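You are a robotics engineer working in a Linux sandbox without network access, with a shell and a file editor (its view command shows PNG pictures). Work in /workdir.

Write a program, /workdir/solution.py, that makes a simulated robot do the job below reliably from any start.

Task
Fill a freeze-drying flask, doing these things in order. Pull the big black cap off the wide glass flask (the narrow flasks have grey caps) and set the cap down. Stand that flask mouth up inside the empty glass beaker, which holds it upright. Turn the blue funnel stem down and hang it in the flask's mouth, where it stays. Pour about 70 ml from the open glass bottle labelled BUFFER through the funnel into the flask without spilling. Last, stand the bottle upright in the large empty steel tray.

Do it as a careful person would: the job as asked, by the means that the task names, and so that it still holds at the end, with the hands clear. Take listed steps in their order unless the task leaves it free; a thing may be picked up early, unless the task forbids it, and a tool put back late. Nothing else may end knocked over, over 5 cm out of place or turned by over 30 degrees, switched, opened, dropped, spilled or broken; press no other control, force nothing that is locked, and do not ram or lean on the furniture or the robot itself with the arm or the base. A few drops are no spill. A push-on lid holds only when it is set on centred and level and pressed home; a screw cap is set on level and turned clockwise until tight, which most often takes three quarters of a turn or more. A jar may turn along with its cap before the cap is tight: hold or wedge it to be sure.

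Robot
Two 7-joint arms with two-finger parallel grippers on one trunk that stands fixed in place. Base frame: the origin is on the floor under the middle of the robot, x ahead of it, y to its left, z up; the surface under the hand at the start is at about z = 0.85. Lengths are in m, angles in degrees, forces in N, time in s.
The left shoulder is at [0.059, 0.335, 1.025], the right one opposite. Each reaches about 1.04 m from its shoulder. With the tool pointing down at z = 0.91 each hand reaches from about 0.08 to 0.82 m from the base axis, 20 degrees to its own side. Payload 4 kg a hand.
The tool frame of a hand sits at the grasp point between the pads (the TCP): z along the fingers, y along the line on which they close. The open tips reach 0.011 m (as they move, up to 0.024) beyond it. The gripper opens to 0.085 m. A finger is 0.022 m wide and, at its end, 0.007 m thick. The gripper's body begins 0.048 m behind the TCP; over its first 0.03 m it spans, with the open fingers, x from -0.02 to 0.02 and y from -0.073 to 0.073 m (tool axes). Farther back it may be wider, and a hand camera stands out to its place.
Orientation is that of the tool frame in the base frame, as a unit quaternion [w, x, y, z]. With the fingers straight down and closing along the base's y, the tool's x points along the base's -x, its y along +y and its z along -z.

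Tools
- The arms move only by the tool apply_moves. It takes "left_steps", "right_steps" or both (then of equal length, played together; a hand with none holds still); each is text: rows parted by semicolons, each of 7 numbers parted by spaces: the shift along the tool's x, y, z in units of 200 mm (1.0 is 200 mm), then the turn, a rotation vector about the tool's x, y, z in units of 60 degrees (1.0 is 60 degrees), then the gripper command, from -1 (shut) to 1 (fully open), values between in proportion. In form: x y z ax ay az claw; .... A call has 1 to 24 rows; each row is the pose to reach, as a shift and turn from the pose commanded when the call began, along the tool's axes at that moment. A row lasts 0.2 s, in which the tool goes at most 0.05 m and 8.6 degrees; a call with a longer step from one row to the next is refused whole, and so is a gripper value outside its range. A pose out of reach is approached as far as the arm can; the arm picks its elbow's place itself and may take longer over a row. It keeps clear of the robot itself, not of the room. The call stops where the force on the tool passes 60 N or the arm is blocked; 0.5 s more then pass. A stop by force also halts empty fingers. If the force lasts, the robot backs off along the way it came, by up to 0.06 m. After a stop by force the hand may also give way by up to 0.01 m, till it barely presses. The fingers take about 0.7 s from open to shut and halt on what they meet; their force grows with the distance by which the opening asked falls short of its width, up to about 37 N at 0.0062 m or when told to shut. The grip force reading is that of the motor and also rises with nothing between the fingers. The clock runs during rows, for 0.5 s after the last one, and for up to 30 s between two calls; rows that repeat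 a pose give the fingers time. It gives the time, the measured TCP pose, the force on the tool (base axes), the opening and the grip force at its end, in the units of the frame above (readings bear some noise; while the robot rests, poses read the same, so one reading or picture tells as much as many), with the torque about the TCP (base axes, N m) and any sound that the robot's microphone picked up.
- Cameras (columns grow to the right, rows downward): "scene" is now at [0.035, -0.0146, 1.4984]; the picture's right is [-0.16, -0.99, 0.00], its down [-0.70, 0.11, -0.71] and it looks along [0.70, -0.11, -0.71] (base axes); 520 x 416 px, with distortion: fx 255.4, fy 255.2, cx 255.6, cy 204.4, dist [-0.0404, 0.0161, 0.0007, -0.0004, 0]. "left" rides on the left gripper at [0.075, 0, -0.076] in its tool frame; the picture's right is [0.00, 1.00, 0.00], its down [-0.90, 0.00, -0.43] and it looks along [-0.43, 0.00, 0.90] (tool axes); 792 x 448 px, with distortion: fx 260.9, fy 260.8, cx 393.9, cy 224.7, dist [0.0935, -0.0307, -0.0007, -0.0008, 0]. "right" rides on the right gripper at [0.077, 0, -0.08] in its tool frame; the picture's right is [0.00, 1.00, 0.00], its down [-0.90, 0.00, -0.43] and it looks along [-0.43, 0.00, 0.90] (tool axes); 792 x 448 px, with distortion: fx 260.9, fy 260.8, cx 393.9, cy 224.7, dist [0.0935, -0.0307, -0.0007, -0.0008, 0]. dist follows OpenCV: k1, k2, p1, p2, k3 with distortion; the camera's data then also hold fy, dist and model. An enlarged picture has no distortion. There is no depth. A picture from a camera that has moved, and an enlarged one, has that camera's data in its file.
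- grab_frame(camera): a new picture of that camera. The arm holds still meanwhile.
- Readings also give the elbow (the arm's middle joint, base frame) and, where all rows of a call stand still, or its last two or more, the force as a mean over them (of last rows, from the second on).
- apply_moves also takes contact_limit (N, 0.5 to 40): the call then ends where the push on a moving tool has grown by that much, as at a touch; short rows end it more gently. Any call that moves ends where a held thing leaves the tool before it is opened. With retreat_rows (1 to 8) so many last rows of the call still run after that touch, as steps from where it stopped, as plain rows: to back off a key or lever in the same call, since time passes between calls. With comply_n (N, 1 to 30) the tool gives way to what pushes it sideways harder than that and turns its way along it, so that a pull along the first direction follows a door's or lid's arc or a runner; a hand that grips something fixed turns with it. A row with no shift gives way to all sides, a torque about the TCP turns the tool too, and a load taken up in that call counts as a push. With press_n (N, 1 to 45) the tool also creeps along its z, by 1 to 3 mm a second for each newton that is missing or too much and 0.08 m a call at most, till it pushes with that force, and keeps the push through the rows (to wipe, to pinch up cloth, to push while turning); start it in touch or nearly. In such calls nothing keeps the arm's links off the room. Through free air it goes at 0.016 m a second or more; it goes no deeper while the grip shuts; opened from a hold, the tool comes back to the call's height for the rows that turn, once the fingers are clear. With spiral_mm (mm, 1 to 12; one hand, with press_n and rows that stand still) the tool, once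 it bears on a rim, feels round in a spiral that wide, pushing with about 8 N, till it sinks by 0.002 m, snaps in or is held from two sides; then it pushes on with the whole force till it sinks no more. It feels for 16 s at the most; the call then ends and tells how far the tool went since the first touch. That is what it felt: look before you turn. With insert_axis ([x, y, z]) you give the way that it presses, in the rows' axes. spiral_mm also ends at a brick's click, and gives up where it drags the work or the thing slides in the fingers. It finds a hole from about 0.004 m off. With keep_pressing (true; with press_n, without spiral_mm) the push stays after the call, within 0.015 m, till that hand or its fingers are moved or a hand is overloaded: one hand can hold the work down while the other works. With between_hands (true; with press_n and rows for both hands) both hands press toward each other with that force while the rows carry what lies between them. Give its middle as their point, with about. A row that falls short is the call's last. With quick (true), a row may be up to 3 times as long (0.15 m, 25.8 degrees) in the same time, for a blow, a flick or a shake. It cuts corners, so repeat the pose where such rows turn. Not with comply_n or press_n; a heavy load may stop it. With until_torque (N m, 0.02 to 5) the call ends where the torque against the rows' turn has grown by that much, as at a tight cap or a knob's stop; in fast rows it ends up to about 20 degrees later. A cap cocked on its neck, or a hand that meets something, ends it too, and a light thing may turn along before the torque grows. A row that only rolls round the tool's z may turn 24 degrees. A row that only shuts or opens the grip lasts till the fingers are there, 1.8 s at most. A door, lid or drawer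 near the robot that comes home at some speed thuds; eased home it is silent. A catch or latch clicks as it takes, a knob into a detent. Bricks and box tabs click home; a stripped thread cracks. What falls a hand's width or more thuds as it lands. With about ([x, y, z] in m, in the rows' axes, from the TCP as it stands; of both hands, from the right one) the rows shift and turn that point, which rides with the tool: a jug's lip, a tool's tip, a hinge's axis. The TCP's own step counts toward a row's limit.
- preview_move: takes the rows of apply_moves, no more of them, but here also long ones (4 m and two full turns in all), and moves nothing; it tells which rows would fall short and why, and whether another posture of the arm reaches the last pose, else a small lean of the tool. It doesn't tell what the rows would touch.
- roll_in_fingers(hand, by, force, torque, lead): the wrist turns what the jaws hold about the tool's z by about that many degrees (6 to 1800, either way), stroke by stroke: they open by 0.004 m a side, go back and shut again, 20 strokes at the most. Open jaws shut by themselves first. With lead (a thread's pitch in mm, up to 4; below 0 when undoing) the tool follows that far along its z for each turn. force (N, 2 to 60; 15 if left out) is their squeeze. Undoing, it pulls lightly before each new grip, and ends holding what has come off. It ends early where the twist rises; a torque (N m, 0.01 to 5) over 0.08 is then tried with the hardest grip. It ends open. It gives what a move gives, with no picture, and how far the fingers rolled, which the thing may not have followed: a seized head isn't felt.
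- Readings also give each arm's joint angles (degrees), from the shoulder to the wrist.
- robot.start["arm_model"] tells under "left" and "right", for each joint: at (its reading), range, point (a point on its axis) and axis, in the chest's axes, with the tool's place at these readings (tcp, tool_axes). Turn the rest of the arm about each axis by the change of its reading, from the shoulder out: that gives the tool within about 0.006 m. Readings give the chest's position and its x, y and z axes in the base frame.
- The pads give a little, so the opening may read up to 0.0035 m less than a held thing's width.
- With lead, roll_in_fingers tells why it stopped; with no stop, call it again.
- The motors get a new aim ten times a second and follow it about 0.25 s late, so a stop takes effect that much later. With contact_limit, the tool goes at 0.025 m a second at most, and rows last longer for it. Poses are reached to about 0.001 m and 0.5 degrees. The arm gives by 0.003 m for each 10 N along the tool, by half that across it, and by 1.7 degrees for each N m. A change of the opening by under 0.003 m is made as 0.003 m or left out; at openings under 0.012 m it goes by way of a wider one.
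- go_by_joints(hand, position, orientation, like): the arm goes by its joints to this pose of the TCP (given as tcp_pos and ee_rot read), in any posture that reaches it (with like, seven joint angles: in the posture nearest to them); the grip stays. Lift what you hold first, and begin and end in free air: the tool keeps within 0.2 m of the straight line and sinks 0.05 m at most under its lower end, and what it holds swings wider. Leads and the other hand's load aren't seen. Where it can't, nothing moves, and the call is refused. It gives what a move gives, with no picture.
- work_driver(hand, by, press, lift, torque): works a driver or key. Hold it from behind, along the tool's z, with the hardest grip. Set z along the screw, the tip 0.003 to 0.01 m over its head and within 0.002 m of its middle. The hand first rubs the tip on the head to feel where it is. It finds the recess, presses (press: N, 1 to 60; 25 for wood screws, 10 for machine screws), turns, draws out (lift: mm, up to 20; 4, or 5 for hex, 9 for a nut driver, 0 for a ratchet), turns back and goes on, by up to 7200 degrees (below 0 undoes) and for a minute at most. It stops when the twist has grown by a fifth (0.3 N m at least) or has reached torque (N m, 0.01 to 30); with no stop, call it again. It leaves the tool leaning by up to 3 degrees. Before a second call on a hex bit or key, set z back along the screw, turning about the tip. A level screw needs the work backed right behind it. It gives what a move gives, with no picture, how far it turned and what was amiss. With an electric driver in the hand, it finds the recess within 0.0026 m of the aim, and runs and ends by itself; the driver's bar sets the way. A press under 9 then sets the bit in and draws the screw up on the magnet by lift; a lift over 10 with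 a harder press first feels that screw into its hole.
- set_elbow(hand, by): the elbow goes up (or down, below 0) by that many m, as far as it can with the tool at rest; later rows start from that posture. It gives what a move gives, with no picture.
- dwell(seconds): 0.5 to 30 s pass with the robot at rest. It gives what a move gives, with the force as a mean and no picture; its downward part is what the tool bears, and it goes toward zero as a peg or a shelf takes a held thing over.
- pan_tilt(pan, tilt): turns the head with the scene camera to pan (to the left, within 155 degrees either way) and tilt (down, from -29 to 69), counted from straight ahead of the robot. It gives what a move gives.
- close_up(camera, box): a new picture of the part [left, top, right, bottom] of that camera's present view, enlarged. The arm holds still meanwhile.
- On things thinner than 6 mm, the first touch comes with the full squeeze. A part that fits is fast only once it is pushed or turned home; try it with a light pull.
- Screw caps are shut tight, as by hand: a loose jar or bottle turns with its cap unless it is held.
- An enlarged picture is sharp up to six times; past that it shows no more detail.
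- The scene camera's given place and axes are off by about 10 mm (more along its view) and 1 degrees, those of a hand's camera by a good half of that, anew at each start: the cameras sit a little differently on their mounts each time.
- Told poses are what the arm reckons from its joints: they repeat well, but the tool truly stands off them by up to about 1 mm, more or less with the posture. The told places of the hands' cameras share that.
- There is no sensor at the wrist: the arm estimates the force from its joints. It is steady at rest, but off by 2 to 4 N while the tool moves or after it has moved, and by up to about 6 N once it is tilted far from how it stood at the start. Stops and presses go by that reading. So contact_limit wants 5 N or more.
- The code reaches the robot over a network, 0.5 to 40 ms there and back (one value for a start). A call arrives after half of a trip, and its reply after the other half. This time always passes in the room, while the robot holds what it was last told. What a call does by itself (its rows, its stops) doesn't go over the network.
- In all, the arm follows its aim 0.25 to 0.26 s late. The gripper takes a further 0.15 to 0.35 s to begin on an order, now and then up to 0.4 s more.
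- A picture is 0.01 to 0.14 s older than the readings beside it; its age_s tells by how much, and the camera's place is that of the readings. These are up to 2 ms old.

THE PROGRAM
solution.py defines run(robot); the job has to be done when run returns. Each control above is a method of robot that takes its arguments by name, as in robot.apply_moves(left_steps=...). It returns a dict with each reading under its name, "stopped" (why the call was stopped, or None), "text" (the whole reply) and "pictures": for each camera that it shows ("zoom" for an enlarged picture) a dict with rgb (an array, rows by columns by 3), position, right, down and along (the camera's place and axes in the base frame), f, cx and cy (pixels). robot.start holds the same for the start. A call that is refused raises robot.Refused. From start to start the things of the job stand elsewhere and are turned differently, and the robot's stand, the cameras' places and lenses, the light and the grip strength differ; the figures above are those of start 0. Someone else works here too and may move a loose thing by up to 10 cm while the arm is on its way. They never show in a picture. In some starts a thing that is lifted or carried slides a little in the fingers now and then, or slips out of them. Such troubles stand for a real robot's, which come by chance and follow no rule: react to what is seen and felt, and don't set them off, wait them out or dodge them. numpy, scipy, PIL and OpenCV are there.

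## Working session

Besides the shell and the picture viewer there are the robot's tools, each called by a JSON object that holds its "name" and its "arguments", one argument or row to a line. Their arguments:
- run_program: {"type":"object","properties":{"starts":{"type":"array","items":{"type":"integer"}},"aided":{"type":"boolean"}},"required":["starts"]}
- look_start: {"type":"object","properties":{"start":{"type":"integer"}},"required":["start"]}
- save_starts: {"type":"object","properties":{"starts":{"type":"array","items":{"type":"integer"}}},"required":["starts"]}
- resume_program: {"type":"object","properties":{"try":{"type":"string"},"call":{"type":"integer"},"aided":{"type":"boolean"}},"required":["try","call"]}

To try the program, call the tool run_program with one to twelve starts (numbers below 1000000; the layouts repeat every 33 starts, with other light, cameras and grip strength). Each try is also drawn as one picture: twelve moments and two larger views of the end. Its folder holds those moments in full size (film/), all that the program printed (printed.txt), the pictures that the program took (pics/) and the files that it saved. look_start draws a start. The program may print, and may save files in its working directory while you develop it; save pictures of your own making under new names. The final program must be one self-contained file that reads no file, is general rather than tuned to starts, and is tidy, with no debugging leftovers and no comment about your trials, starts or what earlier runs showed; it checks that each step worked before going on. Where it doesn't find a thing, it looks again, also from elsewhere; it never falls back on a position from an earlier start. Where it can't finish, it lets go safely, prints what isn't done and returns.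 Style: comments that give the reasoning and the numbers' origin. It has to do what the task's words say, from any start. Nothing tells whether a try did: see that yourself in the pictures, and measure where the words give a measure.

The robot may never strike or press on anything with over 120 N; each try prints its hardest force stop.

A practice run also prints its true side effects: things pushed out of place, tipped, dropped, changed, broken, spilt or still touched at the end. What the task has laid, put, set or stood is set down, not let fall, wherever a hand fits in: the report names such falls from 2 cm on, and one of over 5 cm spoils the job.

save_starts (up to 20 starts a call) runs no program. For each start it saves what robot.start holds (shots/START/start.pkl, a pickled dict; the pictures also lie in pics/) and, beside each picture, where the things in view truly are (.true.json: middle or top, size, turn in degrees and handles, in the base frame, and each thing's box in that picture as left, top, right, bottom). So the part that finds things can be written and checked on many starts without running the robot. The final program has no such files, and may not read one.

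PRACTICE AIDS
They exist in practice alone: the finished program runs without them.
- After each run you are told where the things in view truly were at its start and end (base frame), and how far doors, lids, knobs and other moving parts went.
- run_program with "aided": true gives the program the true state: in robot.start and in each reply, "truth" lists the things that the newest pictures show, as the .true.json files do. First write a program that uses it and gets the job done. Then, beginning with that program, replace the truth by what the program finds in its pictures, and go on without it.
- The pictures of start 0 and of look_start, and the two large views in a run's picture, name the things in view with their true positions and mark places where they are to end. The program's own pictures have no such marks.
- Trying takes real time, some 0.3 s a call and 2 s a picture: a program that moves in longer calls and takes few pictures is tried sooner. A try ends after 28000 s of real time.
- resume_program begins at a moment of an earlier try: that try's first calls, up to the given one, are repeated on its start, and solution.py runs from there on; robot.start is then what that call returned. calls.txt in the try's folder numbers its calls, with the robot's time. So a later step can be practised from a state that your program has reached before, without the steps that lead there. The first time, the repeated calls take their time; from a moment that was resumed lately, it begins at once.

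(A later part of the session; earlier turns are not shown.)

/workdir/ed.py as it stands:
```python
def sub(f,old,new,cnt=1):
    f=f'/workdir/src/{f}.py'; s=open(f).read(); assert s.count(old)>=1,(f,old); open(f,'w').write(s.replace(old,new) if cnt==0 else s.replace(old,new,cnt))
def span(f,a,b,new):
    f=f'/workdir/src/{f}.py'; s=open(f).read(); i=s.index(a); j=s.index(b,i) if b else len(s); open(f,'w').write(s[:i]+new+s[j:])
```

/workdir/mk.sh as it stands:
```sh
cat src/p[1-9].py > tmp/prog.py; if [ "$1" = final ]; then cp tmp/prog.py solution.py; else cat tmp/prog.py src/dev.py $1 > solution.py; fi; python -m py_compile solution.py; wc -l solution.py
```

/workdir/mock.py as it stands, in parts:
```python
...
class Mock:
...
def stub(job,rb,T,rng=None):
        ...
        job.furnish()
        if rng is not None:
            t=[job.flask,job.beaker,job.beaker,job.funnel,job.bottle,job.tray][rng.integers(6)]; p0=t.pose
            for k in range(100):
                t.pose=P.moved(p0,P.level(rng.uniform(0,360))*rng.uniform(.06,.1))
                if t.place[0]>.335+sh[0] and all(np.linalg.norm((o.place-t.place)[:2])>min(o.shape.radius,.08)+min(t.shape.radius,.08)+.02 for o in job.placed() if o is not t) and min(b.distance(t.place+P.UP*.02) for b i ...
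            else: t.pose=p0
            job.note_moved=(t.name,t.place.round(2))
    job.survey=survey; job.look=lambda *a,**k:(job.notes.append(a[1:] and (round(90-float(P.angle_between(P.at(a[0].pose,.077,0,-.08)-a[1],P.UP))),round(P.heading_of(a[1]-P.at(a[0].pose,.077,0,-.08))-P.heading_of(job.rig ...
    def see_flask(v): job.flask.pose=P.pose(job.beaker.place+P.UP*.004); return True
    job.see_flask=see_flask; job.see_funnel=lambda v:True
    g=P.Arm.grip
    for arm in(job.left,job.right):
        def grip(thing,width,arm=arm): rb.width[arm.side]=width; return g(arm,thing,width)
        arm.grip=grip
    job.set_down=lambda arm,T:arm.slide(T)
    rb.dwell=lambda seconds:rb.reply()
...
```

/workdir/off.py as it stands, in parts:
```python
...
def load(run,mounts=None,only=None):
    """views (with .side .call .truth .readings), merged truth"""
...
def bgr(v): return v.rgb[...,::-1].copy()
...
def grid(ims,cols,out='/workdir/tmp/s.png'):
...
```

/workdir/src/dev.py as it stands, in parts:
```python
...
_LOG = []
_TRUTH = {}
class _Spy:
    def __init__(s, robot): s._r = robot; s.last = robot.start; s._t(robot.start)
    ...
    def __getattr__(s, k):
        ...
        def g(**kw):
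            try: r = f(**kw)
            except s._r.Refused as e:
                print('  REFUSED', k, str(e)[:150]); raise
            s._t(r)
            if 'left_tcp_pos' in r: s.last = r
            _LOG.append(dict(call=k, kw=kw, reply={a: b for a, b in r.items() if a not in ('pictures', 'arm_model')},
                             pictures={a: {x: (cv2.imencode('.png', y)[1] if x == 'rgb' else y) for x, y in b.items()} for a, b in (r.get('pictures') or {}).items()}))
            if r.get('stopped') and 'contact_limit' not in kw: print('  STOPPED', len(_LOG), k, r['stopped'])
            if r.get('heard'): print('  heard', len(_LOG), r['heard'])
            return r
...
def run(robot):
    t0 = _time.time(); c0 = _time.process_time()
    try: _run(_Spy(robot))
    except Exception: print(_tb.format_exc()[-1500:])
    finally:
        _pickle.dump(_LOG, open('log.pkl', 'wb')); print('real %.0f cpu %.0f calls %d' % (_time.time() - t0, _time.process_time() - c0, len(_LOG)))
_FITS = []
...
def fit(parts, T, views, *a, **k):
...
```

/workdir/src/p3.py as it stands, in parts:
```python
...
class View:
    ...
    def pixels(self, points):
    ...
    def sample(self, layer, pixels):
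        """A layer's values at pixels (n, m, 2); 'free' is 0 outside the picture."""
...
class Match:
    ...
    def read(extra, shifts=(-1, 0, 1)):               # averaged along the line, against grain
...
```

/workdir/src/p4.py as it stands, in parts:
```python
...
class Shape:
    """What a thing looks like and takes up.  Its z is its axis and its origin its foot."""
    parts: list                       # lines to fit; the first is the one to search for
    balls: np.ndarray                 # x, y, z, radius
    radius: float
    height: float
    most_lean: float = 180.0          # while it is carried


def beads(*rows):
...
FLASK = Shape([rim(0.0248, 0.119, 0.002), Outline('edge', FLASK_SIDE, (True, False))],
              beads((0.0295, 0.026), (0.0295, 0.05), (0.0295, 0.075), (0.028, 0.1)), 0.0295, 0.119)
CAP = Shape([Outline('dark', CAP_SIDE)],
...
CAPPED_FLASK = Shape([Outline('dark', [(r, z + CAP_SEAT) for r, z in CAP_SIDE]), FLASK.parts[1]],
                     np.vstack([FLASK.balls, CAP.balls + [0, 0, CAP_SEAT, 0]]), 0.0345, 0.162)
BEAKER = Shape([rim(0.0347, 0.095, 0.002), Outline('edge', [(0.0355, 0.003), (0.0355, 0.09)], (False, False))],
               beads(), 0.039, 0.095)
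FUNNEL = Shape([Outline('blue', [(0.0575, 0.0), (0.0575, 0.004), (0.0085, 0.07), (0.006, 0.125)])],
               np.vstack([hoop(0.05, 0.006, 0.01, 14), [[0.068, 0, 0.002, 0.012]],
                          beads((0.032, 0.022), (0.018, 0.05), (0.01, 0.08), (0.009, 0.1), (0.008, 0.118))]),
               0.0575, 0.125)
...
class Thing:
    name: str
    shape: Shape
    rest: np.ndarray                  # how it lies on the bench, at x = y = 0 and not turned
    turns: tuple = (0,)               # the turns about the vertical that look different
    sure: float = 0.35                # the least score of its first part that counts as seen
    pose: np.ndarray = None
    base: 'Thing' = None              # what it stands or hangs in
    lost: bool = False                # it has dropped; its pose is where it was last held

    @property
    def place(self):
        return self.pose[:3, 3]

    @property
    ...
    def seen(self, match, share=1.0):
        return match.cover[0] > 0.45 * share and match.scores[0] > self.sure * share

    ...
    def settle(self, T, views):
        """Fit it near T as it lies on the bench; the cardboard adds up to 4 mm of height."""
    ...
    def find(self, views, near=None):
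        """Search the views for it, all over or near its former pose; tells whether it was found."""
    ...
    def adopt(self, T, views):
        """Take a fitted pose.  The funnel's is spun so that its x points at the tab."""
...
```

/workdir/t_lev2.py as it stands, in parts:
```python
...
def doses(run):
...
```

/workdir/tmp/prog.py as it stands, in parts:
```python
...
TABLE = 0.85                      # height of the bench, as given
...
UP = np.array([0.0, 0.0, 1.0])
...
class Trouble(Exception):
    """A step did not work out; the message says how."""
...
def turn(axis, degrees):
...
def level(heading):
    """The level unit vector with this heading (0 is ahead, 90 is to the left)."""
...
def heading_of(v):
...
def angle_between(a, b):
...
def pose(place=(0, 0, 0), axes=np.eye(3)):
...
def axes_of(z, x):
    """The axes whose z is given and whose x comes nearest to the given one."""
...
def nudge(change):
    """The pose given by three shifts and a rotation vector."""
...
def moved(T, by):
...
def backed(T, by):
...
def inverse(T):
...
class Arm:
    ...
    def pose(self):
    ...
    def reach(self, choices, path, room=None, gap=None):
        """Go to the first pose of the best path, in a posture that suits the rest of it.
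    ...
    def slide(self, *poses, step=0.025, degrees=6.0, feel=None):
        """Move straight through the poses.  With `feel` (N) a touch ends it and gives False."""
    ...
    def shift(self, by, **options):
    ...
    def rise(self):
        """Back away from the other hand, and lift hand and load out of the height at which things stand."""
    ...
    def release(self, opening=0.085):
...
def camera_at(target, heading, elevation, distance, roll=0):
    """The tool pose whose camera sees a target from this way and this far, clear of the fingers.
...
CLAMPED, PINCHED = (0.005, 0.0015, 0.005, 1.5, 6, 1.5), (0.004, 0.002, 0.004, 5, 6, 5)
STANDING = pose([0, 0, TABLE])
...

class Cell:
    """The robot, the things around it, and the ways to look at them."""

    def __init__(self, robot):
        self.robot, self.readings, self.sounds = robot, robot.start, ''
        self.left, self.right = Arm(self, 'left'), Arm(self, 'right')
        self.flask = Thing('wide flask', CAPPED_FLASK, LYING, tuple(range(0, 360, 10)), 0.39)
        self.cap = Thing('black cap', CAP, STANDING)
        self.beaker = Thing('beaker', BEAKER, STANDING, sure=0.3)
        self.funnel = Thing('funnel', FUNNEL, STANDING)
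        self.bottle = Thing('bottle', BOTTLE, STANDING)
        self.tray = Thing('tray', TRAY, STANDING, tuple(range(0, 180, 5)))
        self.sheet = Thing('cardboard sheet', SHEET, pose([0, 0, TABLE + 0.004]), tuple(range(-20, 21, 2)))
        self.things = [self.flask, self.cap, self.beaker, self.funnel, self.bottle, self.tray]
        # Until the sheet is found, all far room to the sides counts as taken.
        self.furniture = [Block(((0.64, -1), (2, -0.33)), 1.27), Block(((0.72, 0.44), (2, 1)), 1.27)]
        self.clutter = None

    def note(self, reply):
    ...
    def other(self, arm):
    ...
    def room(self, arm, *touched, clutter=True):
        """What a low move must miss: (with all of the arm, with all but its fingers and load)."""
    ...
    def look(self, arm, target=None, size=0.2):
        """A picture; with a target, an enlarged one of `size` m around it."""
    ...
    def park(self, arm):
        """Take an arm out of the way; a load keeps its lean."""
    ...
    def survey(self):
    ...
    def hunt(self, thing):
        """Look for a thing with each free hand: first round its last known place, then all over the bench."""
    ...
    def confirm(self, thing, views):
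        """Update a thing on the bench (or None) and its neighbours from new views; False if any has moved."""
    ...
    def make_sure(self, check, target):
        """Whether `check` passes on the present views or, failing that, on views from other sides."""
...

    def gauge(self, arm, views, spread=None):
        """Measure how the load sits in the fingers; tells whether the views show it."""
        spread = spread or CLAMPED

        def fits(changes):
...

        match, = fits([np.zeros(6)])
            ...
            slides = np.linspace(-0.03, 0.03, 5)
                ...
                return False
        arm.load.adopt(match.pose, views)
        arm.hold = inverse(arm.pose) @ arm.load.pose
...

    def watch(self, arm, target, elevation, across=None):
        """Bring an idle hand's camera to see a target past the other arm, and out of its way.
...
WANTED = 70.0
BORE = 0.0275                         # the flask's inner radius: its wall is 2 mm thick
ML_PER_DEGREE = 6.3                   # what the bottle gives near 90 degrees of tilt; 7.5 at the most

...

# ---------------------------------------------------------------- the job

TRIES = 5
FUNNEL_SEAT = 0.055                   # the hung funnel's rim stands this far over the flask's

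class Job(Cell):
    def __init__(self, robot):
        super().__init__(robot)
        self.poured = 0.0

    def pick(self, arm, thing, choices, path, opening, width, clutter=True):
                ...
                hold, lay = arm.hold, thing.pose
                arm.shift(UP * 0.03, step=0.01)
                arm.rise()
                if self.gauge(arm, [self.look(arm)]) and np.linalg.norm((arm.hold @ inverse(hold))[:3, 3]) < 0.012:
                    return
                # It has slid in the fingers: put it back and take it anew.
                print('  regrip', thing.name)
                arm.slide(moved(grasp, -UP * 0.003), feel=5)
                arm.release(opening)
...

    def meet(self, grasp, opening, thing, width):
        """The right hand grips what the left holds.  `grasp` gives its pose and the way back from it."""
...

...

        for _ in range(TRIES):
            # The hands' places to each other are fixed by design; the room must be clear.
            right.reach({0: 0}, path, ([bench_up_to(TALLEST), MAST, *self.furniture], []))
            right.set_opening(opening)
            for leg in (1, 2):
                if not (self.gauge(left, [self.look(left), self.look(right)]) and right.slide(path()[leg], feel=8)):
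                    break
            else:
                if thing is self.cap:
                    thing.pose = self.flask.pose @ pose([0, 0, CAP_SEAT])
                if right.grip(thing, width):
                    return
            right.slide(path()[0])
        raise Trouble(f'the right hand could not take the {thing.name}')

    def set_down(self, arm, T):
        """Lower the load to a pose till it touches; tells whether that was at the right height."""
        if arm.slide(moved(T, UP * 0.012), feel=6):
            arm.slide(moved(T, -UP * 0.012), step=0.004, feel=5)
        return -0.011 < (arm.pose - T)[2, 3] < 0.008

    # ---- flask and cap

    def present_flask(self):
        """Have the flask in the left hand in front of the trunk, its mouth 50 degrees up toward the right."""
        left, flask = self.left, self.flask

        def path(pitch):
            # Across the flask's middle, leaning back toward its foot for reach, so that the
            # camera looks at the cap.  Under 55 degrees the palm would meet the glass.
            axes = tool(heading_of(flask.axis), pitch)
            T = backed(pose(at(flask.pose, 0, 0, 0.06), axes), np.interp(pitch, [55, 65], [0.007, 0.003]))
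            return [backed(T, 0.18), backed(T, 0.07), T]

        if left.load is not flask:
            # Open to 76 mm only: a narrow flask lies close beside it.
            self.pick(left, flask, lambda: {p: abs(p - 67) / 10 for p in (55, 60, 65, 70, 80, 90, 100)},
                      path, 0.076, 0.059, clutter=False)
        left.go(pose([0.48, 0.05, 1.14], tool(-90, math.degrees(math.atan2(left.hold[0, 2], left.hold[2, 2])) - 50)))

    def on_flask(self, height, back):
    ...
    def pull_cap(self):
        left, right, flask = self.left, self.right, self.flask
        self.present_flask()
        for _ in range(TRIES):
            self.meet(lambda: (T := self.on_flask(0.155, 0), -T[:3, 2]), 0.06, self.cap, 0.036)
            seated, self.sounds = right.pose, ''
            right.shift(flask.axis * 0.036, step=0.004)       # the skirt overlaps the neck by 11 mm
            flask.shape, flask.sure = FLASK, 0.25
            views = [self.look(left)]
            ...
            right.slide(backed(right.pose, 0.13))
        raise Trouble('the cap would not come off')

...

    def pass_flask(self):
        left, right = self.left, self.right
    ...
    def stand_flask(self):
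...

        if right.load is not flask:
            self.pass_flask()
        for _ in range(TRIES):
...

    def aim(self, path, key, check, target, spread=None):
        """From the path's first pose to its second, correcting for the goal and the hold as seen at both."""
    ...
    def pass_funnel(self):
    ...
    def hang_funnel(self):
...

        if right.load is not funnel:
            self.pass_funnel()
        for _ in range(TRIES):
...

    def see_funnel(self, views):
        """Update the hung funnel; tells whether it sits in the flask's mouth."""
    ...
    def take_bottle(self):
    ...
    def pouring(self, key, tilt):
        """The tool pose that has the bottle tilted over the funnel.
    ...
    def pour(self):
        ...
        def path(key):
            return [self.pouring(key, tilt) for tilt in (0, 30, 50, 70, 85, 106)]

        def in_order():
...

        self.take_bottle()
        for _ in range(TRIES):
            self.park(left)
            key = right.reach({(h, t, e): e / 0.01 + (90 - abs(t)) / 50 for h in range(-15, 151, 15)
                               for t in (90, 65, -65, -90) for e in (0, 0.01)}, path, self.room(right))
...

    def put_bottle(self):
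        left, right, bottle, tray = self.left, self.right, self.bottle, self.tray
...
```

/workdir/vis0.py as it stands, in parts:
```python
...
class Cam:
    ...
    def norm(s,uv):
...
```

```bash
cd /workdir && cp -r src tmp/src_v2 && python - <<'E'
from ed import *
span('p6',"ML_PER_DEGREE =","# ---------------------------------------------------------------- the job",'''# The bottle's wetted section is about 64 by 100 mm with its middle 65 mm from the lip, which
# gives 7.3 ml a degree; with liquid still on its way from the last step, up to 9 arrive.
ML_PER_DEGREE, MOST_PER_DEGREE = 7.3, 9.0


def flask_volume(height):
    """The ml in the flask at a level over its foot: its bottom takes 3.5 mm and its rounding 8.6 ml."""
    return math.pi * BORE ** 2 * (height - 0.0035) * 1e6 - 8.6


def read_flask(before, now, foot):
    """Compare two views of the flask from one place: (whether liquid has come, the ml in it or None).

    In the difference of the pictures the liquid's surface is a dark disc.  The level is where
    both its front and its back edge show; under 16 mm they are lost in the rounded bottom.
    """
    heights = np.arange(0.005, 0.07, 0.00025)
    facing = heading_of(before.eye - foot)
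    arcs = BORE * np.array([level(facing + side + a) for side in (0, 180) for a in range(-50, 51, 2)])
    discs, changes = [], []
    for aside in np.arange(-0.005, 0.0055, 0.001):    # the flask has this much play in the beaker
        points = foot + aside * level(facing + 90) + heights[:, None, None] * UP + arcs
        change = now.sample('grey', now.pixels(points)) - before.sample('grey', before.pixels(points))
        changes.append(gaussian_filter1d(change, 3, axis=0)[:180, 10:41])
        # Medians along the edges pass over print, graduations and glints.
        slope = sum(gaussian_filter1d(change, s, axis=0, order=1) * s * 1.25 for s in (2.5, 6))
        front, back = (np.maximum(np.median(half, 1), 0) for half in np.split(slope * np.repeat([-1, 1], 51), 2, 1))
        discs.append(np.sqrt(front * maximum_filter1d(back, 25)))     # the meniscus lifts the back by up to 3 mm
    disc = np.max(discs, 0) * (heights > 0.016)
    # Grain alone gives a disc of 0.03 and a change of 0.025 at the most.
    if disc.max() < 0.06:
        return np.percentile(abs(changes - np.median(changes)), 85) > 0.04, None
    # The 4 mm of glass in front, of index 1.47, make the edge seem lower than it is.
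    height = heights[disc.argmax()]
    down = math.radians(90 - angle_between(before.eye - foot - UP * height, UP))
    return True, flask_volume(height + 0.004 * (math.tan(down) - math.tan(math.asin(math.sin(down) / 1.47))))


def stem_stays(before, now):
    """Whether the funnel's blue stem is where it was, in two views from one place."""
    stem = cv2.GaussianBlur(before.layers['blue'], (0, 0), 3) > np.median(before.layers['blue']) + 0.25
    return not stem.any() or np.mean(now.layers['blue'][stem] > np.median(now.layers['blue']) + 0.12) > 0.5


''')
sub('p6',"        self.poured = 0.0\n","        self.poured, self.dry_tilt = 0.0, 56.0        # a bottle even three quarters full keeps all up to 56 degrees\n")
sub('p6',"""                arm.shift(UP * 0.03, step=0.01)
                arm.rise()
                if self.gauge(arm, [self.look(arm)]) and np.linalg.norm((arm.hold @ inverse(hold))[:3, 3]) < 0.012:
                    return
                # It has slid in the fingers: put it back and take it anew.
                print('  regrip', thing.name)
""","""                arm.shift(UP * 0.03, step=0.01)
                if self.sits(arm, hold):
                    arm.rise()
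                    if self.sits(arm, hold):
                        return
                # It has slid in the fingers: put it back and take it anew.
""")
sub('p6',"    def meet(self,",'''    def sits(self, arm, hold):
        """Whether the load is still within 12 mm, half a pad's width, of this hold."""
        return self.gauge(arm, [self.look(arm)]) and np.linalg.norm((arm.hold @ inverse(hold))[:3, 3]) < 0.012

    def meet(self,''')
sub('p6',"    # ---- flask and cap\n",'''    def aim(self, path, key, check, target, spread=CLAMPED):
        """From the path's first pose to its second, correcting for the goal and the hold as seen at both."""
        for _ in range(2):
            views = [self.look(self.left, target, 0.3), self.look(self.right)]
            if not (check(views) and self.gauge(self.right, views, spread)):
                return False
            self.right.slide(path(key)[1])
        return True

    def still_there(self, thing):
        """A last look from the left hand before the right one lets go over a thing."""
        match = thing.settle(thing.pose, [self.look(self.left, thing.middle, 0.3)])
        return match.cover[0] < 0.25 or (thing.seen(match, 0.55) and np.linalg.norm(match.pose[:3, 3] - thing.place) < 0.012)

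    def put_away(self, arm):
        """Lay down what a hand holds, on a free spot of the bench."""
        rest = ON_ITS_SIDE if arm is self.right and arm.load is self.funnel else arm.load.rest
        # Spun about its own axis so that the fingers come most nearly from above.
        lay = min((rest @ pose(axes=turn(UP, spin)) @ inverse(arm.hold) for spin in range(0, 360, 15)),
                  key=lambda T: T[2, 2])

        def path(key):
            T = pose([*key[:2], 0], turn(UP, key[2])) @ lay
            return [moved(T, UP * 0.2), T, backed(T, 0.08)]

        self.park(self.other(arm))
        spots = itertools.product((0.4, 0.48), np.arange(-0.45, 0.46, 0.15), range(0, 360, 30))
        key = arm.reach(dict.fromkeys(spots, 0), path, self.room(arm))
        self.set_down(arm, path(key)[1])
        arm.release(min(arm.gap + 0.025, 0.085))
        arm.slide(backed(arm.pose, 0.08))

    # ---- flask and cap
''')
span('p6','''    def aim(self, path, key, check, target, spread=None):''',"    def see_flask","")
sub('p6',"""        self.present_flask()
        for _ in range(TRIES):
            self.meet(lambda: (T""","""        for _ in range(TRIES):
            if flask.shape is FLASK:
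                return
            if right.load:
                right.release(0.06)
                right.slide(backed(right.pose, 0.13))
            self.present_flask()
            self.meet(lambda: (T""")
span('p6',"            flask.shape, flask.sure = FLASK, 0.25","        raise Trouble('the cap would not","""            flask.shape = FLASK
            views = [self.look(left)]
            if self.gauge(left, views) or 'pop' in self.sounds:
                self.gauge(right, views)
                right.shift(flask.axis * 0.05)
                return
            flask.shape = CAPPED_FLASK
            right.slide(seated, feel=8)
""")
span('p6',"        for _ in range(TRIES):\n            if right.load is not cap:","    def pass_flask","""        for _ in range(TRIES):
            if right.load is not cap:
                if cap.lost or not self.make_sure(lambda views: cap.find(views, cap.pose), cap.place):
                    self.hunt(cap)
                return
            # Far from the bottle, so that the hand has room there later.
            choices = {(spot, heading): -min(np.linalg.norm(place - self.bottle.place), 0.3) / 0.05
                       for spot, place in spots.items() for heading in range(0, 91, 15)}
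            key = right.reach(choices, path, self.room(right))
            if not self.confirm(None, [self.look(right)]):
                continue
            right.slide(path(key)[1])
            if self.set_down(right, path(key)[2]):
                right.release(0.06)
                right.shift(UP * 0.08)
                cap.pose = pose(spots[key[0]])
            del spots[key[0]]
        raise Trouble('no free spot was found for the cap')

""")
span('p6',"        if right.load is not flask:\n            self.pass_flask()","    def see_flask","""        for _ in range(TRIES):
            if flask.base is beaker:
                if self.make_sure(self.see_flask, beaker.place + UP * 0.1):
                    return
                raise Trouble('the flask is not seen in the beaker')
            if right.load is not flask:
                self.pass_flask()
            self.park(left)
            # The flask may swing between the pads.  With the right hand heading forward, the left
            # camera can see that from the side.
            heading = right.reach({h: abs(h - 15) / 25 for h in range(-30, 151, 15)}, path, self.room(right, beaker))
            self.watch(left, beaker.place + UP * 0.11, 30, heading)
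            if self.aim(path, heading, lambda views: self.confirm(beaker, views), beaker.place + UP * 0.14):
                if self.set_down(right, path(heading)[2]) and self.still_there(beaker):
                    right.release(0.075)
                    flask.base = beaker
                    right.shift(UP * 0.08)
                else:
                    right.slide(path(heading)[1])
        raise Trouble('the flask would not go into the beaker')

""")
span('p6',"        if right.load is not funnel:\n            self.pass_funnel()","    def see_funnel","""        for _ in range(TRIES):
            if funnel.base is beaker:
                if self.make_sure(self.see_funnel, funnel.middle):
                    return
                funnel.base, funnel.lost = None, True
            if right.load is not funnel:
                self.pass_funnel()
            self.park(left)
            heading = right.reach({h: 0 for h in range(-90, 211, 15)}, path, self.room(right, beaker, flask))
            self.watch(left, beaker.place + UP * 0.13, 30, heading)
            if self.aim(path, heading, lambda views: self.confirm(beaker, views) and self.see_flask(views),
                        beaker.place + UP * 0.17, PINCHED):
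                right.slide(path(heading)[2], feel=6)
                if (right.pose - path(heading)[2])[2, 3] < 0.005 and self.still_there(beaker):
                    right.release(0.024)
                    funnel.base = beaker
                    right.slide(backed(right.pose, 0.06), step=0.01)
                else:
                    right.slide(path(heading)[1])
        raise Trouble('the funnel could not be hung')

""")
span('p6',"        self.take_bottle()\n        for _ in range(TRIES):\n            self.park(left)\n            key = right.reach({(h, t, e)","    def put_bottle",'''        for _ in range(TRIES):
            if self.poured > WANTED - 6:
                return
            self.take_bottle()
            self.park(left)
            key = right.reach({(h, t, e): e / 0.01 + (90 - abs(t)) / 50 for h in range(-15, 151, 15)
                               for t in (90, 65, -65, -90) for e in (0, 0.01)}, path, self.room(right))
            self.watch(left, self.flask.place + UP * 0.03, 30)
            if not in_order():
                continue
            try:
                right.slide(*path(key)[:3], degrees=4)
                if in_order():
                    self.dose(key)
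            finally:
                # Back slowly at first, so that the stream breaks off over the funnel.
                tilt = angle_between(self.bottle.axis, UP)
                if right.load and tilt > 10:
                    right.slide(self.pouring(key, tilt - 8), degrees=1.5)
                    right.slide(*(self.pouring(key, t) for t in (85, 70, 50, 30, 0) if t < tilt - 8), degrees=4)
        raise Trouble('the bottle could not be brought over the funnel')

    def dose(self, key):
        """Tilt on in steps, each too small to overshoot, and read the flask after each."""
        left, right, foot = self.left, self.right, self.flask.place
        before = self.look(left, foot + UP * 0.035, 0.11)
        tilt, running = self.dry_tilt, False
        right.slide(*(self.pouring(key, t) for t in (70, 85, tilt) if t <= tilt), degrees=2)
        while self.poured < WANTED - 2.5:
            if tilt > MOST_TILT:
                raise Trouble(f'the bottle gave only about {self.poured:.0f} ml')
            step = float(np.clip((WANTED - self.poured) / MOST_PER_DEGREE, 0.4, 3.0 if running else 4.0))
            tilt += step
            right.slide(self.pouring(key, tilt), degrees=1)
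            # The stream takes some seconds to die down, which matters only near the end.
            self.note(self.robot.dwell(seconds=8 if self.poured > 35 else 4 if running else 2))
            now = self.look(left, foot + UP * 0.035, 0.11)
            if not stem_stays(before, now):
                return
            wet, amount = read_flask(before, now, foot)
            # Where the level cannot be read, the bottle's geometry tells; at the first
            # sight of liquid, it has run for half a step on average.
            guess = self.poured + ML_PER_DEGREE * step * (1 if running else 0.5 * wet)
            self.poured = guess if amount is None or amount < self.poured - 10 else amount
            self.dry_tilt, running = tilt - 4, running or wet
            print('%.1f:%s' % (tilt, '%.0f' % amount if amount else 'w' * int(wet)), end=' ')

''')
sub('p6',"(0, 30, 50, 70, 85, 106)]","(0, 30, 50, 70, 85, MOST_TILT)]")
sub('p6',"TRIES = 5\n","TRIES = 6\nMOST_TILT = 106                       # beyond this, only the 15 ml in the bottle's shoulder are left\n")
span('p6',"        self.take_bottle()\n        for _ in range(TRIES):\n            self.park(left)\n            heading = right.reach({h: 0 for h in range(-75",None,'''        for _ in range(TRIES):
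            self.take_bottle()
            self.park(left)
            heading = right.reach({h: 0 for h in range(-75, 166, 15)}, path, self.room(right, tray))
            self.watch(left, tray.place, 45, heading)
            if self.aim(path, heading, lambda views: self.confirm(tray, views[:1]), tray.place + UP * 0.06):
                if self.set_down(right, path(heading)[2]) and self.still_there(tray):
                    right.release()
                    right.slide(path(heading)[3], step=0.01)
                    if self.make_sure(stands_in_tray, tray.place):
                        return
                else:
                    right.slide(path(heading)[1])
        raise Trouble('the bottle could not be stood in the tray')

    def attempt(self, step, *arguments):
        """Do a step; tells whether it worked.  Each step can take up from where a trouble left it."""
        for _ in range(4):
            try:
                step(*arguments)
                return True
            except (Trouble, self.robot.Refused) as trouble:
                print(f'Trouble: {trouble}.')
        return False


def run(robot):
    job = Job(robot)
    steps = [(job.survey, 'finding the things'), (job.pull_cap, 'pulling the cap off'),
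             (job.put_cap, 'setting the cap down'), (job.stand_flask, 'standing the flask in the beaker'),
             (job.hang_funnel, 'hanging the funnel in the flask'), (job.pour, 'pouring 70 ml'),
             (job.put_bottle, 'standing the bottle in the tray')]
    while steps and job.attempt(steps[0][0]):
        del steps[0]
    if job.left.load is job.right.load is not None:
        job.right.release()
    for arm in (job.right, job.left):
        if arm.load and not job.attempt(job.put_away, arm):
            print(f'The {arm.side} hand has found no safe place for what it holds.')
        job.attempt(job.park, arm)
    if steps:
        print('Not done:', '; '.join(name for _, name in steps))
    else:
        print(f'Done; the flask holds about {job.poured:.0f} ml.')
''')
sub('p5',"\n\nclass Cell:","""# The funnel on its rim and its tip: its axis then points down by atan((57.5 - 6) / 125).
ON_ITS_SIDE = pose([0, 0, TABLE + 0.053], axes_of([0.125, 0, -0.0515], UP))


class Cell:""")
span('p5',"    def gauge(","        arm.load.adopt(match",'''    def gauge(self, arm, views, spread=CLAMPED):
        """Measure how the load sits in the fingers; tells whether the views show it."""
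        def fits(changes):
            return [arm.load.fit(arm.pose @ nudge(change) @ arm.hold, views, spread, arm.pose) for change in changes]

        match, = fits([np.zeros(6)])
        if not arm.load.seen(match):                  # it may have slid far: try all that the pads allow
            slides = np.linspace(-0.03, 0.03, 5)
            best = max(fits([x, 0, z, 0, swing, 0] for x in slides for z in slides for swing in (-0.3, 0, 0.3)),
                       key=lambda m: m.merit)
            if arm.load.seen(best) and best.merit > 1.25 * match.merit:
                match = best
            elif not arm.load.seen(match, 0.65):
                return False
''')
# the least score belongs to the shape
sub('p5',"tuple(range(0, 360, 10)), 0.39)","tuple(range(0, 360, 10)))")
sub('p5',"STANDING, sure=0.3)","STANDING)")
sub('p4',"    sure: float = 0.35                # the least score of its first part that counts as seen\n","")
sub('p4',"    most_lean: float = 180.0          # while it is carried\n","    sure: float = 0.35                # the least score of the first part that counts as seen\n    most_lean: float = 180.0          # while it is carried\n")
sub('p4',"> self.sure * share","> self.shape.sure * share")
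sub('p4',"(0.028, 0.1)), 0.0295, 0.119)","(0.028, 0.1)), 0.0295, 0.119, sure=0.25)")
sub('p4',"0.0345, 0.162)","0.0345, 0.162, sure=0.39)")
sub('p4',"beads(), 0.039, 0.095)","beads(), 0.039, 0.095, sure=0.3)")
s=open('src/dev.py').read()
s=s.replace("print('  REFUSED', k, str(e)[:150]); raise","_REF.append(dict(n=len(_LOG), joints=s.last.get(kw.get('hand', 'left') + '_joint angles'), why=str(e), **kw)); k == 'go_by_joints' or print('  REFUSED', k, str(e)[:150]); raise")
s=s.replace("_TRUTH = {}\n","_TRUTH = {}; _REF = []\n")
s=s.replace("        _pickle.dump(_LOG,","        _LOG[0].update(refused=_REF, start=robot.start)\n        _pickle.dump(_LOG,").replace("calls %d' % (_time.time() - t0, _time.process_time() - c0, len(_LOG))","calls %d refused %d' % (_time.time() - t0, _time.process_time() - c0, len(_LOG), len(_REF))")
s=s.replace("if r.get('heard'): print","if r.get('heard') not in (None, '', 'pop'): print")
s+='''
def _trace(cls, name):
    f = getattr(cls, name)
    def g(self, *a, **k):
        r = f(self, *a, **k)
        if not r and r is not None or name in ('hunt', 'put_away'): print(f'  [{len(_LOG)} {name} {getattr(a[0], "name", getattr(a[0], "side", "")) if a else ""} {r}]', end='')
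        return r
    setattr(cls, name, g)
for _n in ('hunt', 'confirm', 'make_sure', 'gauge', 'sits', 'set_down', 'still_there', 'see_flask', 'see_funnel', 'put_away'): _trace(Job, _n)
_trace(Arm, 'grip')
'''
open('src/dev.py','w').write(s)
E
cat > t_lev4.py <<'E'
from t_lev2 import *
for run in sys.argv[1:]:
    run=os.path.basename(run); V,T=doses(run); c=np.array([*T['wide glass flask']['centre'][:2],.854])
    stem=cv2.GaussianBlur(V[0].layers['blue'],(0,0),3)>np.median(V[0].layers['blue'])+.25
    print(run,'elev %.0f dist %.2f'%(90-angle_between(V[0].eye-c-UP*.03,UP),np.linalg.norm(V[0].eye-c)),'stem px',stem.sum(),all(stem_stays(V[0],v) for v in V),[(lambda w,a:round(a) if a else 'w'*int(w))(*read_flask(V[0],v,c)) for v in V[1:]], 'wet ref',[(lambda w,a:round(a) if a else 'w'*int(w))(*read_flask(V[9],v,c)) for v in V[9:]])
E
python t_lev4.py runs/014* 015_start3 015_start4 015_start5; sed -i 's/job.make_sure=lambda/job.still_there=lambda t:True; job.make_sure=lambda/; s/job.dose=lambda k:job.look/job.dose=lambda k:setattr(job,"poured",70) or job.look/' mock.py; sh mk.sh; python mock.py 0 1 6
```

```text
014_start0 elev 52 dist 0.42 stem px 17656 True ['', '', '', '', '', '', '', 28, 28, 'w', 76, 80] wet ref ['', 62, 76, 79]
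014_start1 elev 52 dist 0.41 stem px 8788 True ['', '', '', '', '', '', '', 'w', 'w', 53, 69, 71] wet ref ['', 54, 'w', 81]
014_start2 elev 42 dist 0.48 stem px 7253 True ['', '', '', '', '', '', 'w', 31, 52, 69, 90, 92] wet ref ['', 69, 90, 92]
015_start3 elev 30 dist 0.40 stem px 8885 True ['', '', '', '', '', '', '', 'w', 32, 52, 64, 67] wet ref ['', 52, 63, 68]
015_start4 elev 30 dist 0.41 stem px 8653 True ['', '', '', '', '', '', '', 24, 51, 68, 84, 101, 105, 108, 110, 112] wet ref ['', 69, 84, 100, 106, 108, 110, 112]
015_start5 elev 30 dist 0.39 stem px 9192 True ['', '', '', '', '', '', '', 'w', 45, 66, 79, 95, 101, 103, 103, 103] wet ref ['', 66, 79, 95, 101, 103, 102, 103]
1864 solution.py
0 ok  [(25, -105, 0.29), (25, -120, 0.36), (30, -106, 0.38), (39, -90, 0.42)] t 282 calls 118 cpu 18
1 ok  [(25, -105, 0.29), (23, -105, 0.28), (30, -106, 0.38), (39, -45, 0.42)] t 265 calls 109 cpu 16
6 ok  [(25, -105, 0.29), (23, -90, 0.28), (30, -76, 0.38), (40, -90, 0.52)] t 287 calls 128 cpu 18
```

```bash
cd /workdir && python - <<'E'
from ed import *
sub('p6',"self.watch(left, self.flask.place + UP * 0.03, 30)","self.watch(left, self.flask.place + UP * 0.03, 26)")
E
cat > exp7.py <<'E'
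def _run(robot):
    job = Job(robot); job.survey(); left, right = job.left, job.right
    job.take_bottle()
    real = Thing('real funnel', FUNNEL, STANDING, pose=job.funnel.pose); job.things.remove(job.funnel); job.things.append(real)
    job.funnel.pose = pose(job.beaker.place + UP * 0.09)
    path = lambda key: [job.pouring(key, t) for t in (0, 30, 50, 70, 85, 106, 126)]
    key = right.reach({(h, t, e): e / 0.01 + (90 - abs(t)) / 50 for h in range(-15, 151, 15) for t in (90, 65, -65, -90) for e in (0, 0.01)}, path, job.room(right))
    job.watch(left, job.beaker.place + UP * 0.03, 26)
    job.look(left, job.beaker.place + UP * 0.035, 0.11)
    right.slide(*path(key)[:4], job.pouring(key, 80), degrees=4)
    right.slide(*(job.pouring(key, t) for t in (85, 100, 126)), degrees=0.4)
    job.note(robot.dwell(seconds=12))
    job.look(left, job.beaker.place + UP * 0.035, 0.11)
    right.slide(*path(key)[::-1], degrees=4)
    job.park(right)
    for h in (-150, -90, -30, 30):
        try:
            left.reach({(h + d, e, r, roll): abs(d) / 20 + e / 10 + r / .1 for d in (-20, 0, 20) for e in (18, 24, 30) for r in (.3, .38, .46) for roll in (0, 180)}, lambda k: [camera_at(job.beaker.place + UP * .03, *k)])
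            job.look(left, job.beaker.place + UP * 0.04, 0.11)
        except NoWay: pass
E
sh mk.sh exp7.py
```

```text
1884 solution.py
```

{"name": "run_program", "arguments": {
  "starts": [3,5],
  "aided": true
}}

```text
start 3: the program ran to its end; ended at 216 s after 68 calls; force stops 0; side effects: buffer bottle is still touched; picture: runs/016_start3/film.png
truly, at the start (base frame, m): wide glass flask middle [0.76, 0.07, 0.885], turned -116.0 degrees; lab beaker middle [0.475, -0.058, 0.897], turned -77.0 degrees; funnel middle [0.429, 0.162, 0.912], turned 170.0 degrees; lab bottle middle [0.533, -0.246, 0.918], turned 91.0 degrees; steel instrument tray top [0.378, -0.264, 0.851], turned 64.0 degrees; steel instrument tray middle [0.378, -0.264, 0.861], turned 64.0 degrees
truly, at the end (base frame, m): wide glass flask middle [0.76, 0.07, 0.885], turned -116.0 degrees; lab beaker middle [0.475, -0.058, 0.897], turned -77.0 degrees; funnel middle [0.429, 0.162, 0.912], turned 170.0 degrees; lab bottle middle [0.306, -0.56, 1.23], turned 16.0 degrees; steel instrument tray top [0.378, -0.264, 0.851], turned 64.0 degrees; steel instrument tray middle [0.378, -0.264, 0.861], turned 64.0 degrees; cap middle [0.63, -0.37, 0.863], turned -90.0 degrees
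truly, parts that move: valve knob turns from 0 (shut) to 180 (open) degrees: -0 at the start, -0 to -0 on the way, -0 at the end; front carton flap turns from 0 (shut) to 180 (open) degrees: 104 at the start, 104 to 104 on the way, 104 at the end; back carton flap turns from 0 (shut) to 180 (open) degrees: 104 at the start, 104 to 104 on the way, 104 at the end; freeze dryer door turns from 0 (shut) to 115 (open) degrees: 0 at the start, 0 to 0 on the way, 0 at the end; valve knob turns from 0 (shut) to 180 (open) degrees: -0 at the start, -0 to -0 on the way, -0 at the end; valve knob turns from 0 (shut) to 180 (open) degrees: 0 at the start, 0 to 0 on the way, 0 at the end; cool key slides from 0 (shut) to 2 (open) mm: -0 at the start, -0 to -0 on the way, -0 at the end
real 299 cpu 40 calls 68 refused 0

start 5: the program ran to its end; ended at 231 s after 70 calls; force stops 0; side effects: buffer bottle is still touched; picture: runs/016_start5/film.png
truly, at the start (base frame, m): wide glass flask middle [0.76, 0.07, 0.885], turned -116.0 degrees; lab beaker middle [0.387, 0.0, 0.897], turned -39.0 degrees; funnel middle [0.52, 0.252, 0.912], turned -67.0 degrees; lab bottle middle [0.711, -0.381, 0.918], turned -159.0 degrees; steel instrument tray top [0.381, -0.327, 0.851], turned 115.0 degrees; steel instrument tray middle [0.381, -0.327, 0.861], turned 115.0 degrees; cap middle [0.63, -0.37, 0.863], turned -90.0 degrees; long-port rubber valve middle [0.713, 0.174, 0.869], turned -170.0 degrees; white tabbed stopper middle [0.718, 0.281, 0.865], turned 115.0 degrees; white tabbed stopper middle [0.713, 0.302, 0.862], turned -10.0 degrees; valve knob middle [0.734, 0.132, 0.869], turned to -0.0 degrees (shut 0.0, open 180.0); white tabbed stopper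 middle [0.706, 0.327, 0.863], turned 53.0 degrees; white tabbed stopper middle [0.738, 0.285, 0.863], turned 72.0 degrees; white tabbed stopper middle [0.726, 0.32, 0.863], turned -11.0 degrees; white tabbed stopper middle [0.734, 0.304, 0.863], turned -8.0 degrees; small zip bag middle [0.741, 0.299, 0.86]
truly, at the end (base frame, m): wide glass flask middle [0.76, 0.07, 0.885], turned -116.0 degrees; lab beaker middle [0.387, 0.0, 0.897], turned -39.0 degrees; funnel middle [0.52, 0.252, 0.912], turned -67.0 degrees; lab bottle middle [0.306, -0.56, 1.234], turned -118.0 degrees; steel instrument tray top [0.381, -0.327, 0.851], turned 115.0 degrees; steel instrument tray middle [0.381, -0.327, 0.861], turned 115.0 degrees
truly, parts that move: valve knob turns from 0 (shut) to 180 (open) degrees: -0 at the start, -0 to -0 on the way, -0 at the end; front carton flap turns from 0 (shut) to 180 (open) degrees: 104 at the start, 104 to 104 on the way, 104 at the end; back carton flap turns from 0 (shut) to 180 (open) degrees: 104 at the start, 104 to 104 on the way, 104 at the end; freeze dryer door turns from 0 (shut) to 115 (open) degrees: 0 at the start, 0 to 0 on the way, 0 at the end; valve knob turns from 0 (shut) to 180 (open) degrees: -0 at the start, -0 to -0 on the way, -0 at the end; valve knob turns from 0 (shut) to 180 (open) degrees: 0 at the start, 0 to 0 on the way, 0 at the end; cool key slides from 0 (shut) to 2 (open) mm: -0 at the start, -0 to -0 on the way, -0 at the end; freeze dryer power switch turns from 11 (shut) to -11 (open) degrees: 11 at the start, 11 to 11 on the way, 11 at the end
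real 323 cpu 38 calls 70 refused 0
```

```bash
cd /workdir && cat > tmp/h.py <<'E'
import sys; sys.path.insert(0,'/workdir')
from t_lev2 import *
ims=[]
for run in('016_start3','016_start5'):
    L=pickle.load(open(f'runs/{run}/log.pkl','rb')); M=[e['mounts'] for e in L if 'mounts' in e][-1]
    V,T=load(run,M,[i for i,e in enumerate(L,1) if e['call']=='close_up']); c=np.array([*T['lab beaker']['centre'][:2],.85])
    for v in V[1:]:
        im=bgr(v); im=im[:,im.shape[1]//2-224:im.shape[1]//2+224] if im.shape[1]>im.shape[0]+10 else im
        im=cv2.resize(np.clip((im-im.mean())*1.6+128,0,255).astype(np.uint8),(320,320),interpolation=cv2.INTER_AREA); ims.append(im)
    while len(ims)%5: ims.append(ims[0]*0)
    e,n=V[0],V[1]; hs=np.arange(.005,.07,.00025); f=heading_of(e.eye-c)
    for R in(.0325,.0335,.0345):
        pts=c+hs[:,None,None]*UP+R*np.array([level(f+s+a) for s in(0,180) for a in range(-50,51,2)])
        ch=n.sample('grey',n.pixels(pts))-e.sample('grey',e.pixels(pts)); st=sum(gaussian_filter1d(ch,s,axis=0,order=1)*s*1.25 for s in(2.5,6))
        fr=np.median(-st[:,:51],1)*(hs>.015); bk=np.median(st[:,51:],1)*(hs>.015); print(run,R,'front',hs[fr.argmax()],fr.max().round(2),'back',hs[bk.argmax()],bk.max().round(2),'el',90-angle_between(e.eye-c-UP*.03,UP))
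grid(ims,5)
E
python tmp/h.py
```

```text
016_start3 0.0325 front 0.03375000000000002 0.2 back 0.03350000000000002 0.12 el 25.62665530812488
016_start3 0.0335 front 0.034250000000000023 0.21 back 0.03275000000000002 0.13 el 25.62665530812488
016_start3 0.0345 front 0.034500000000000024 0.21 back 0.03225000000000002 0.13 el 25.62665530812488
016_start5 0.0325 front 0.036500000000000025 0.28 back 0.036250000000000025 0.22 el 26.089033514181217
016_start5 0.0335 front 0.037000000000000026 0.28 back 0.035750000000000025 0.23 el 26.089033514181217
016_start5 0.0345 front 0.037500000000000026 0.28 back 0.035250000000000024 0.23 el 26.089033514181217
```

View /workdir/tmp/s.png

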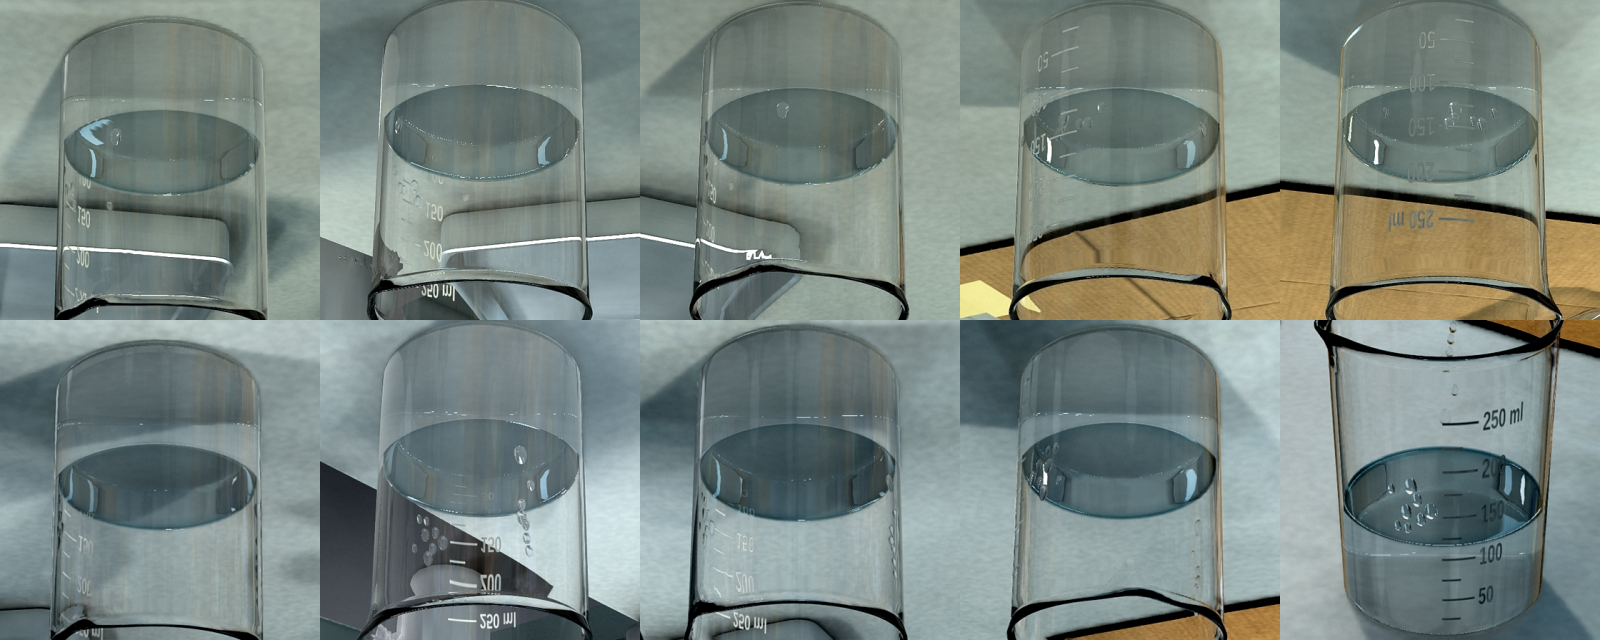

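```bash
cd /workdir
printf 'WANTED = 400.0\nMOST_TILT = 126\n' > exp8.py; sh mk.sh exp8.py
```

```text
1866 solution.py
```

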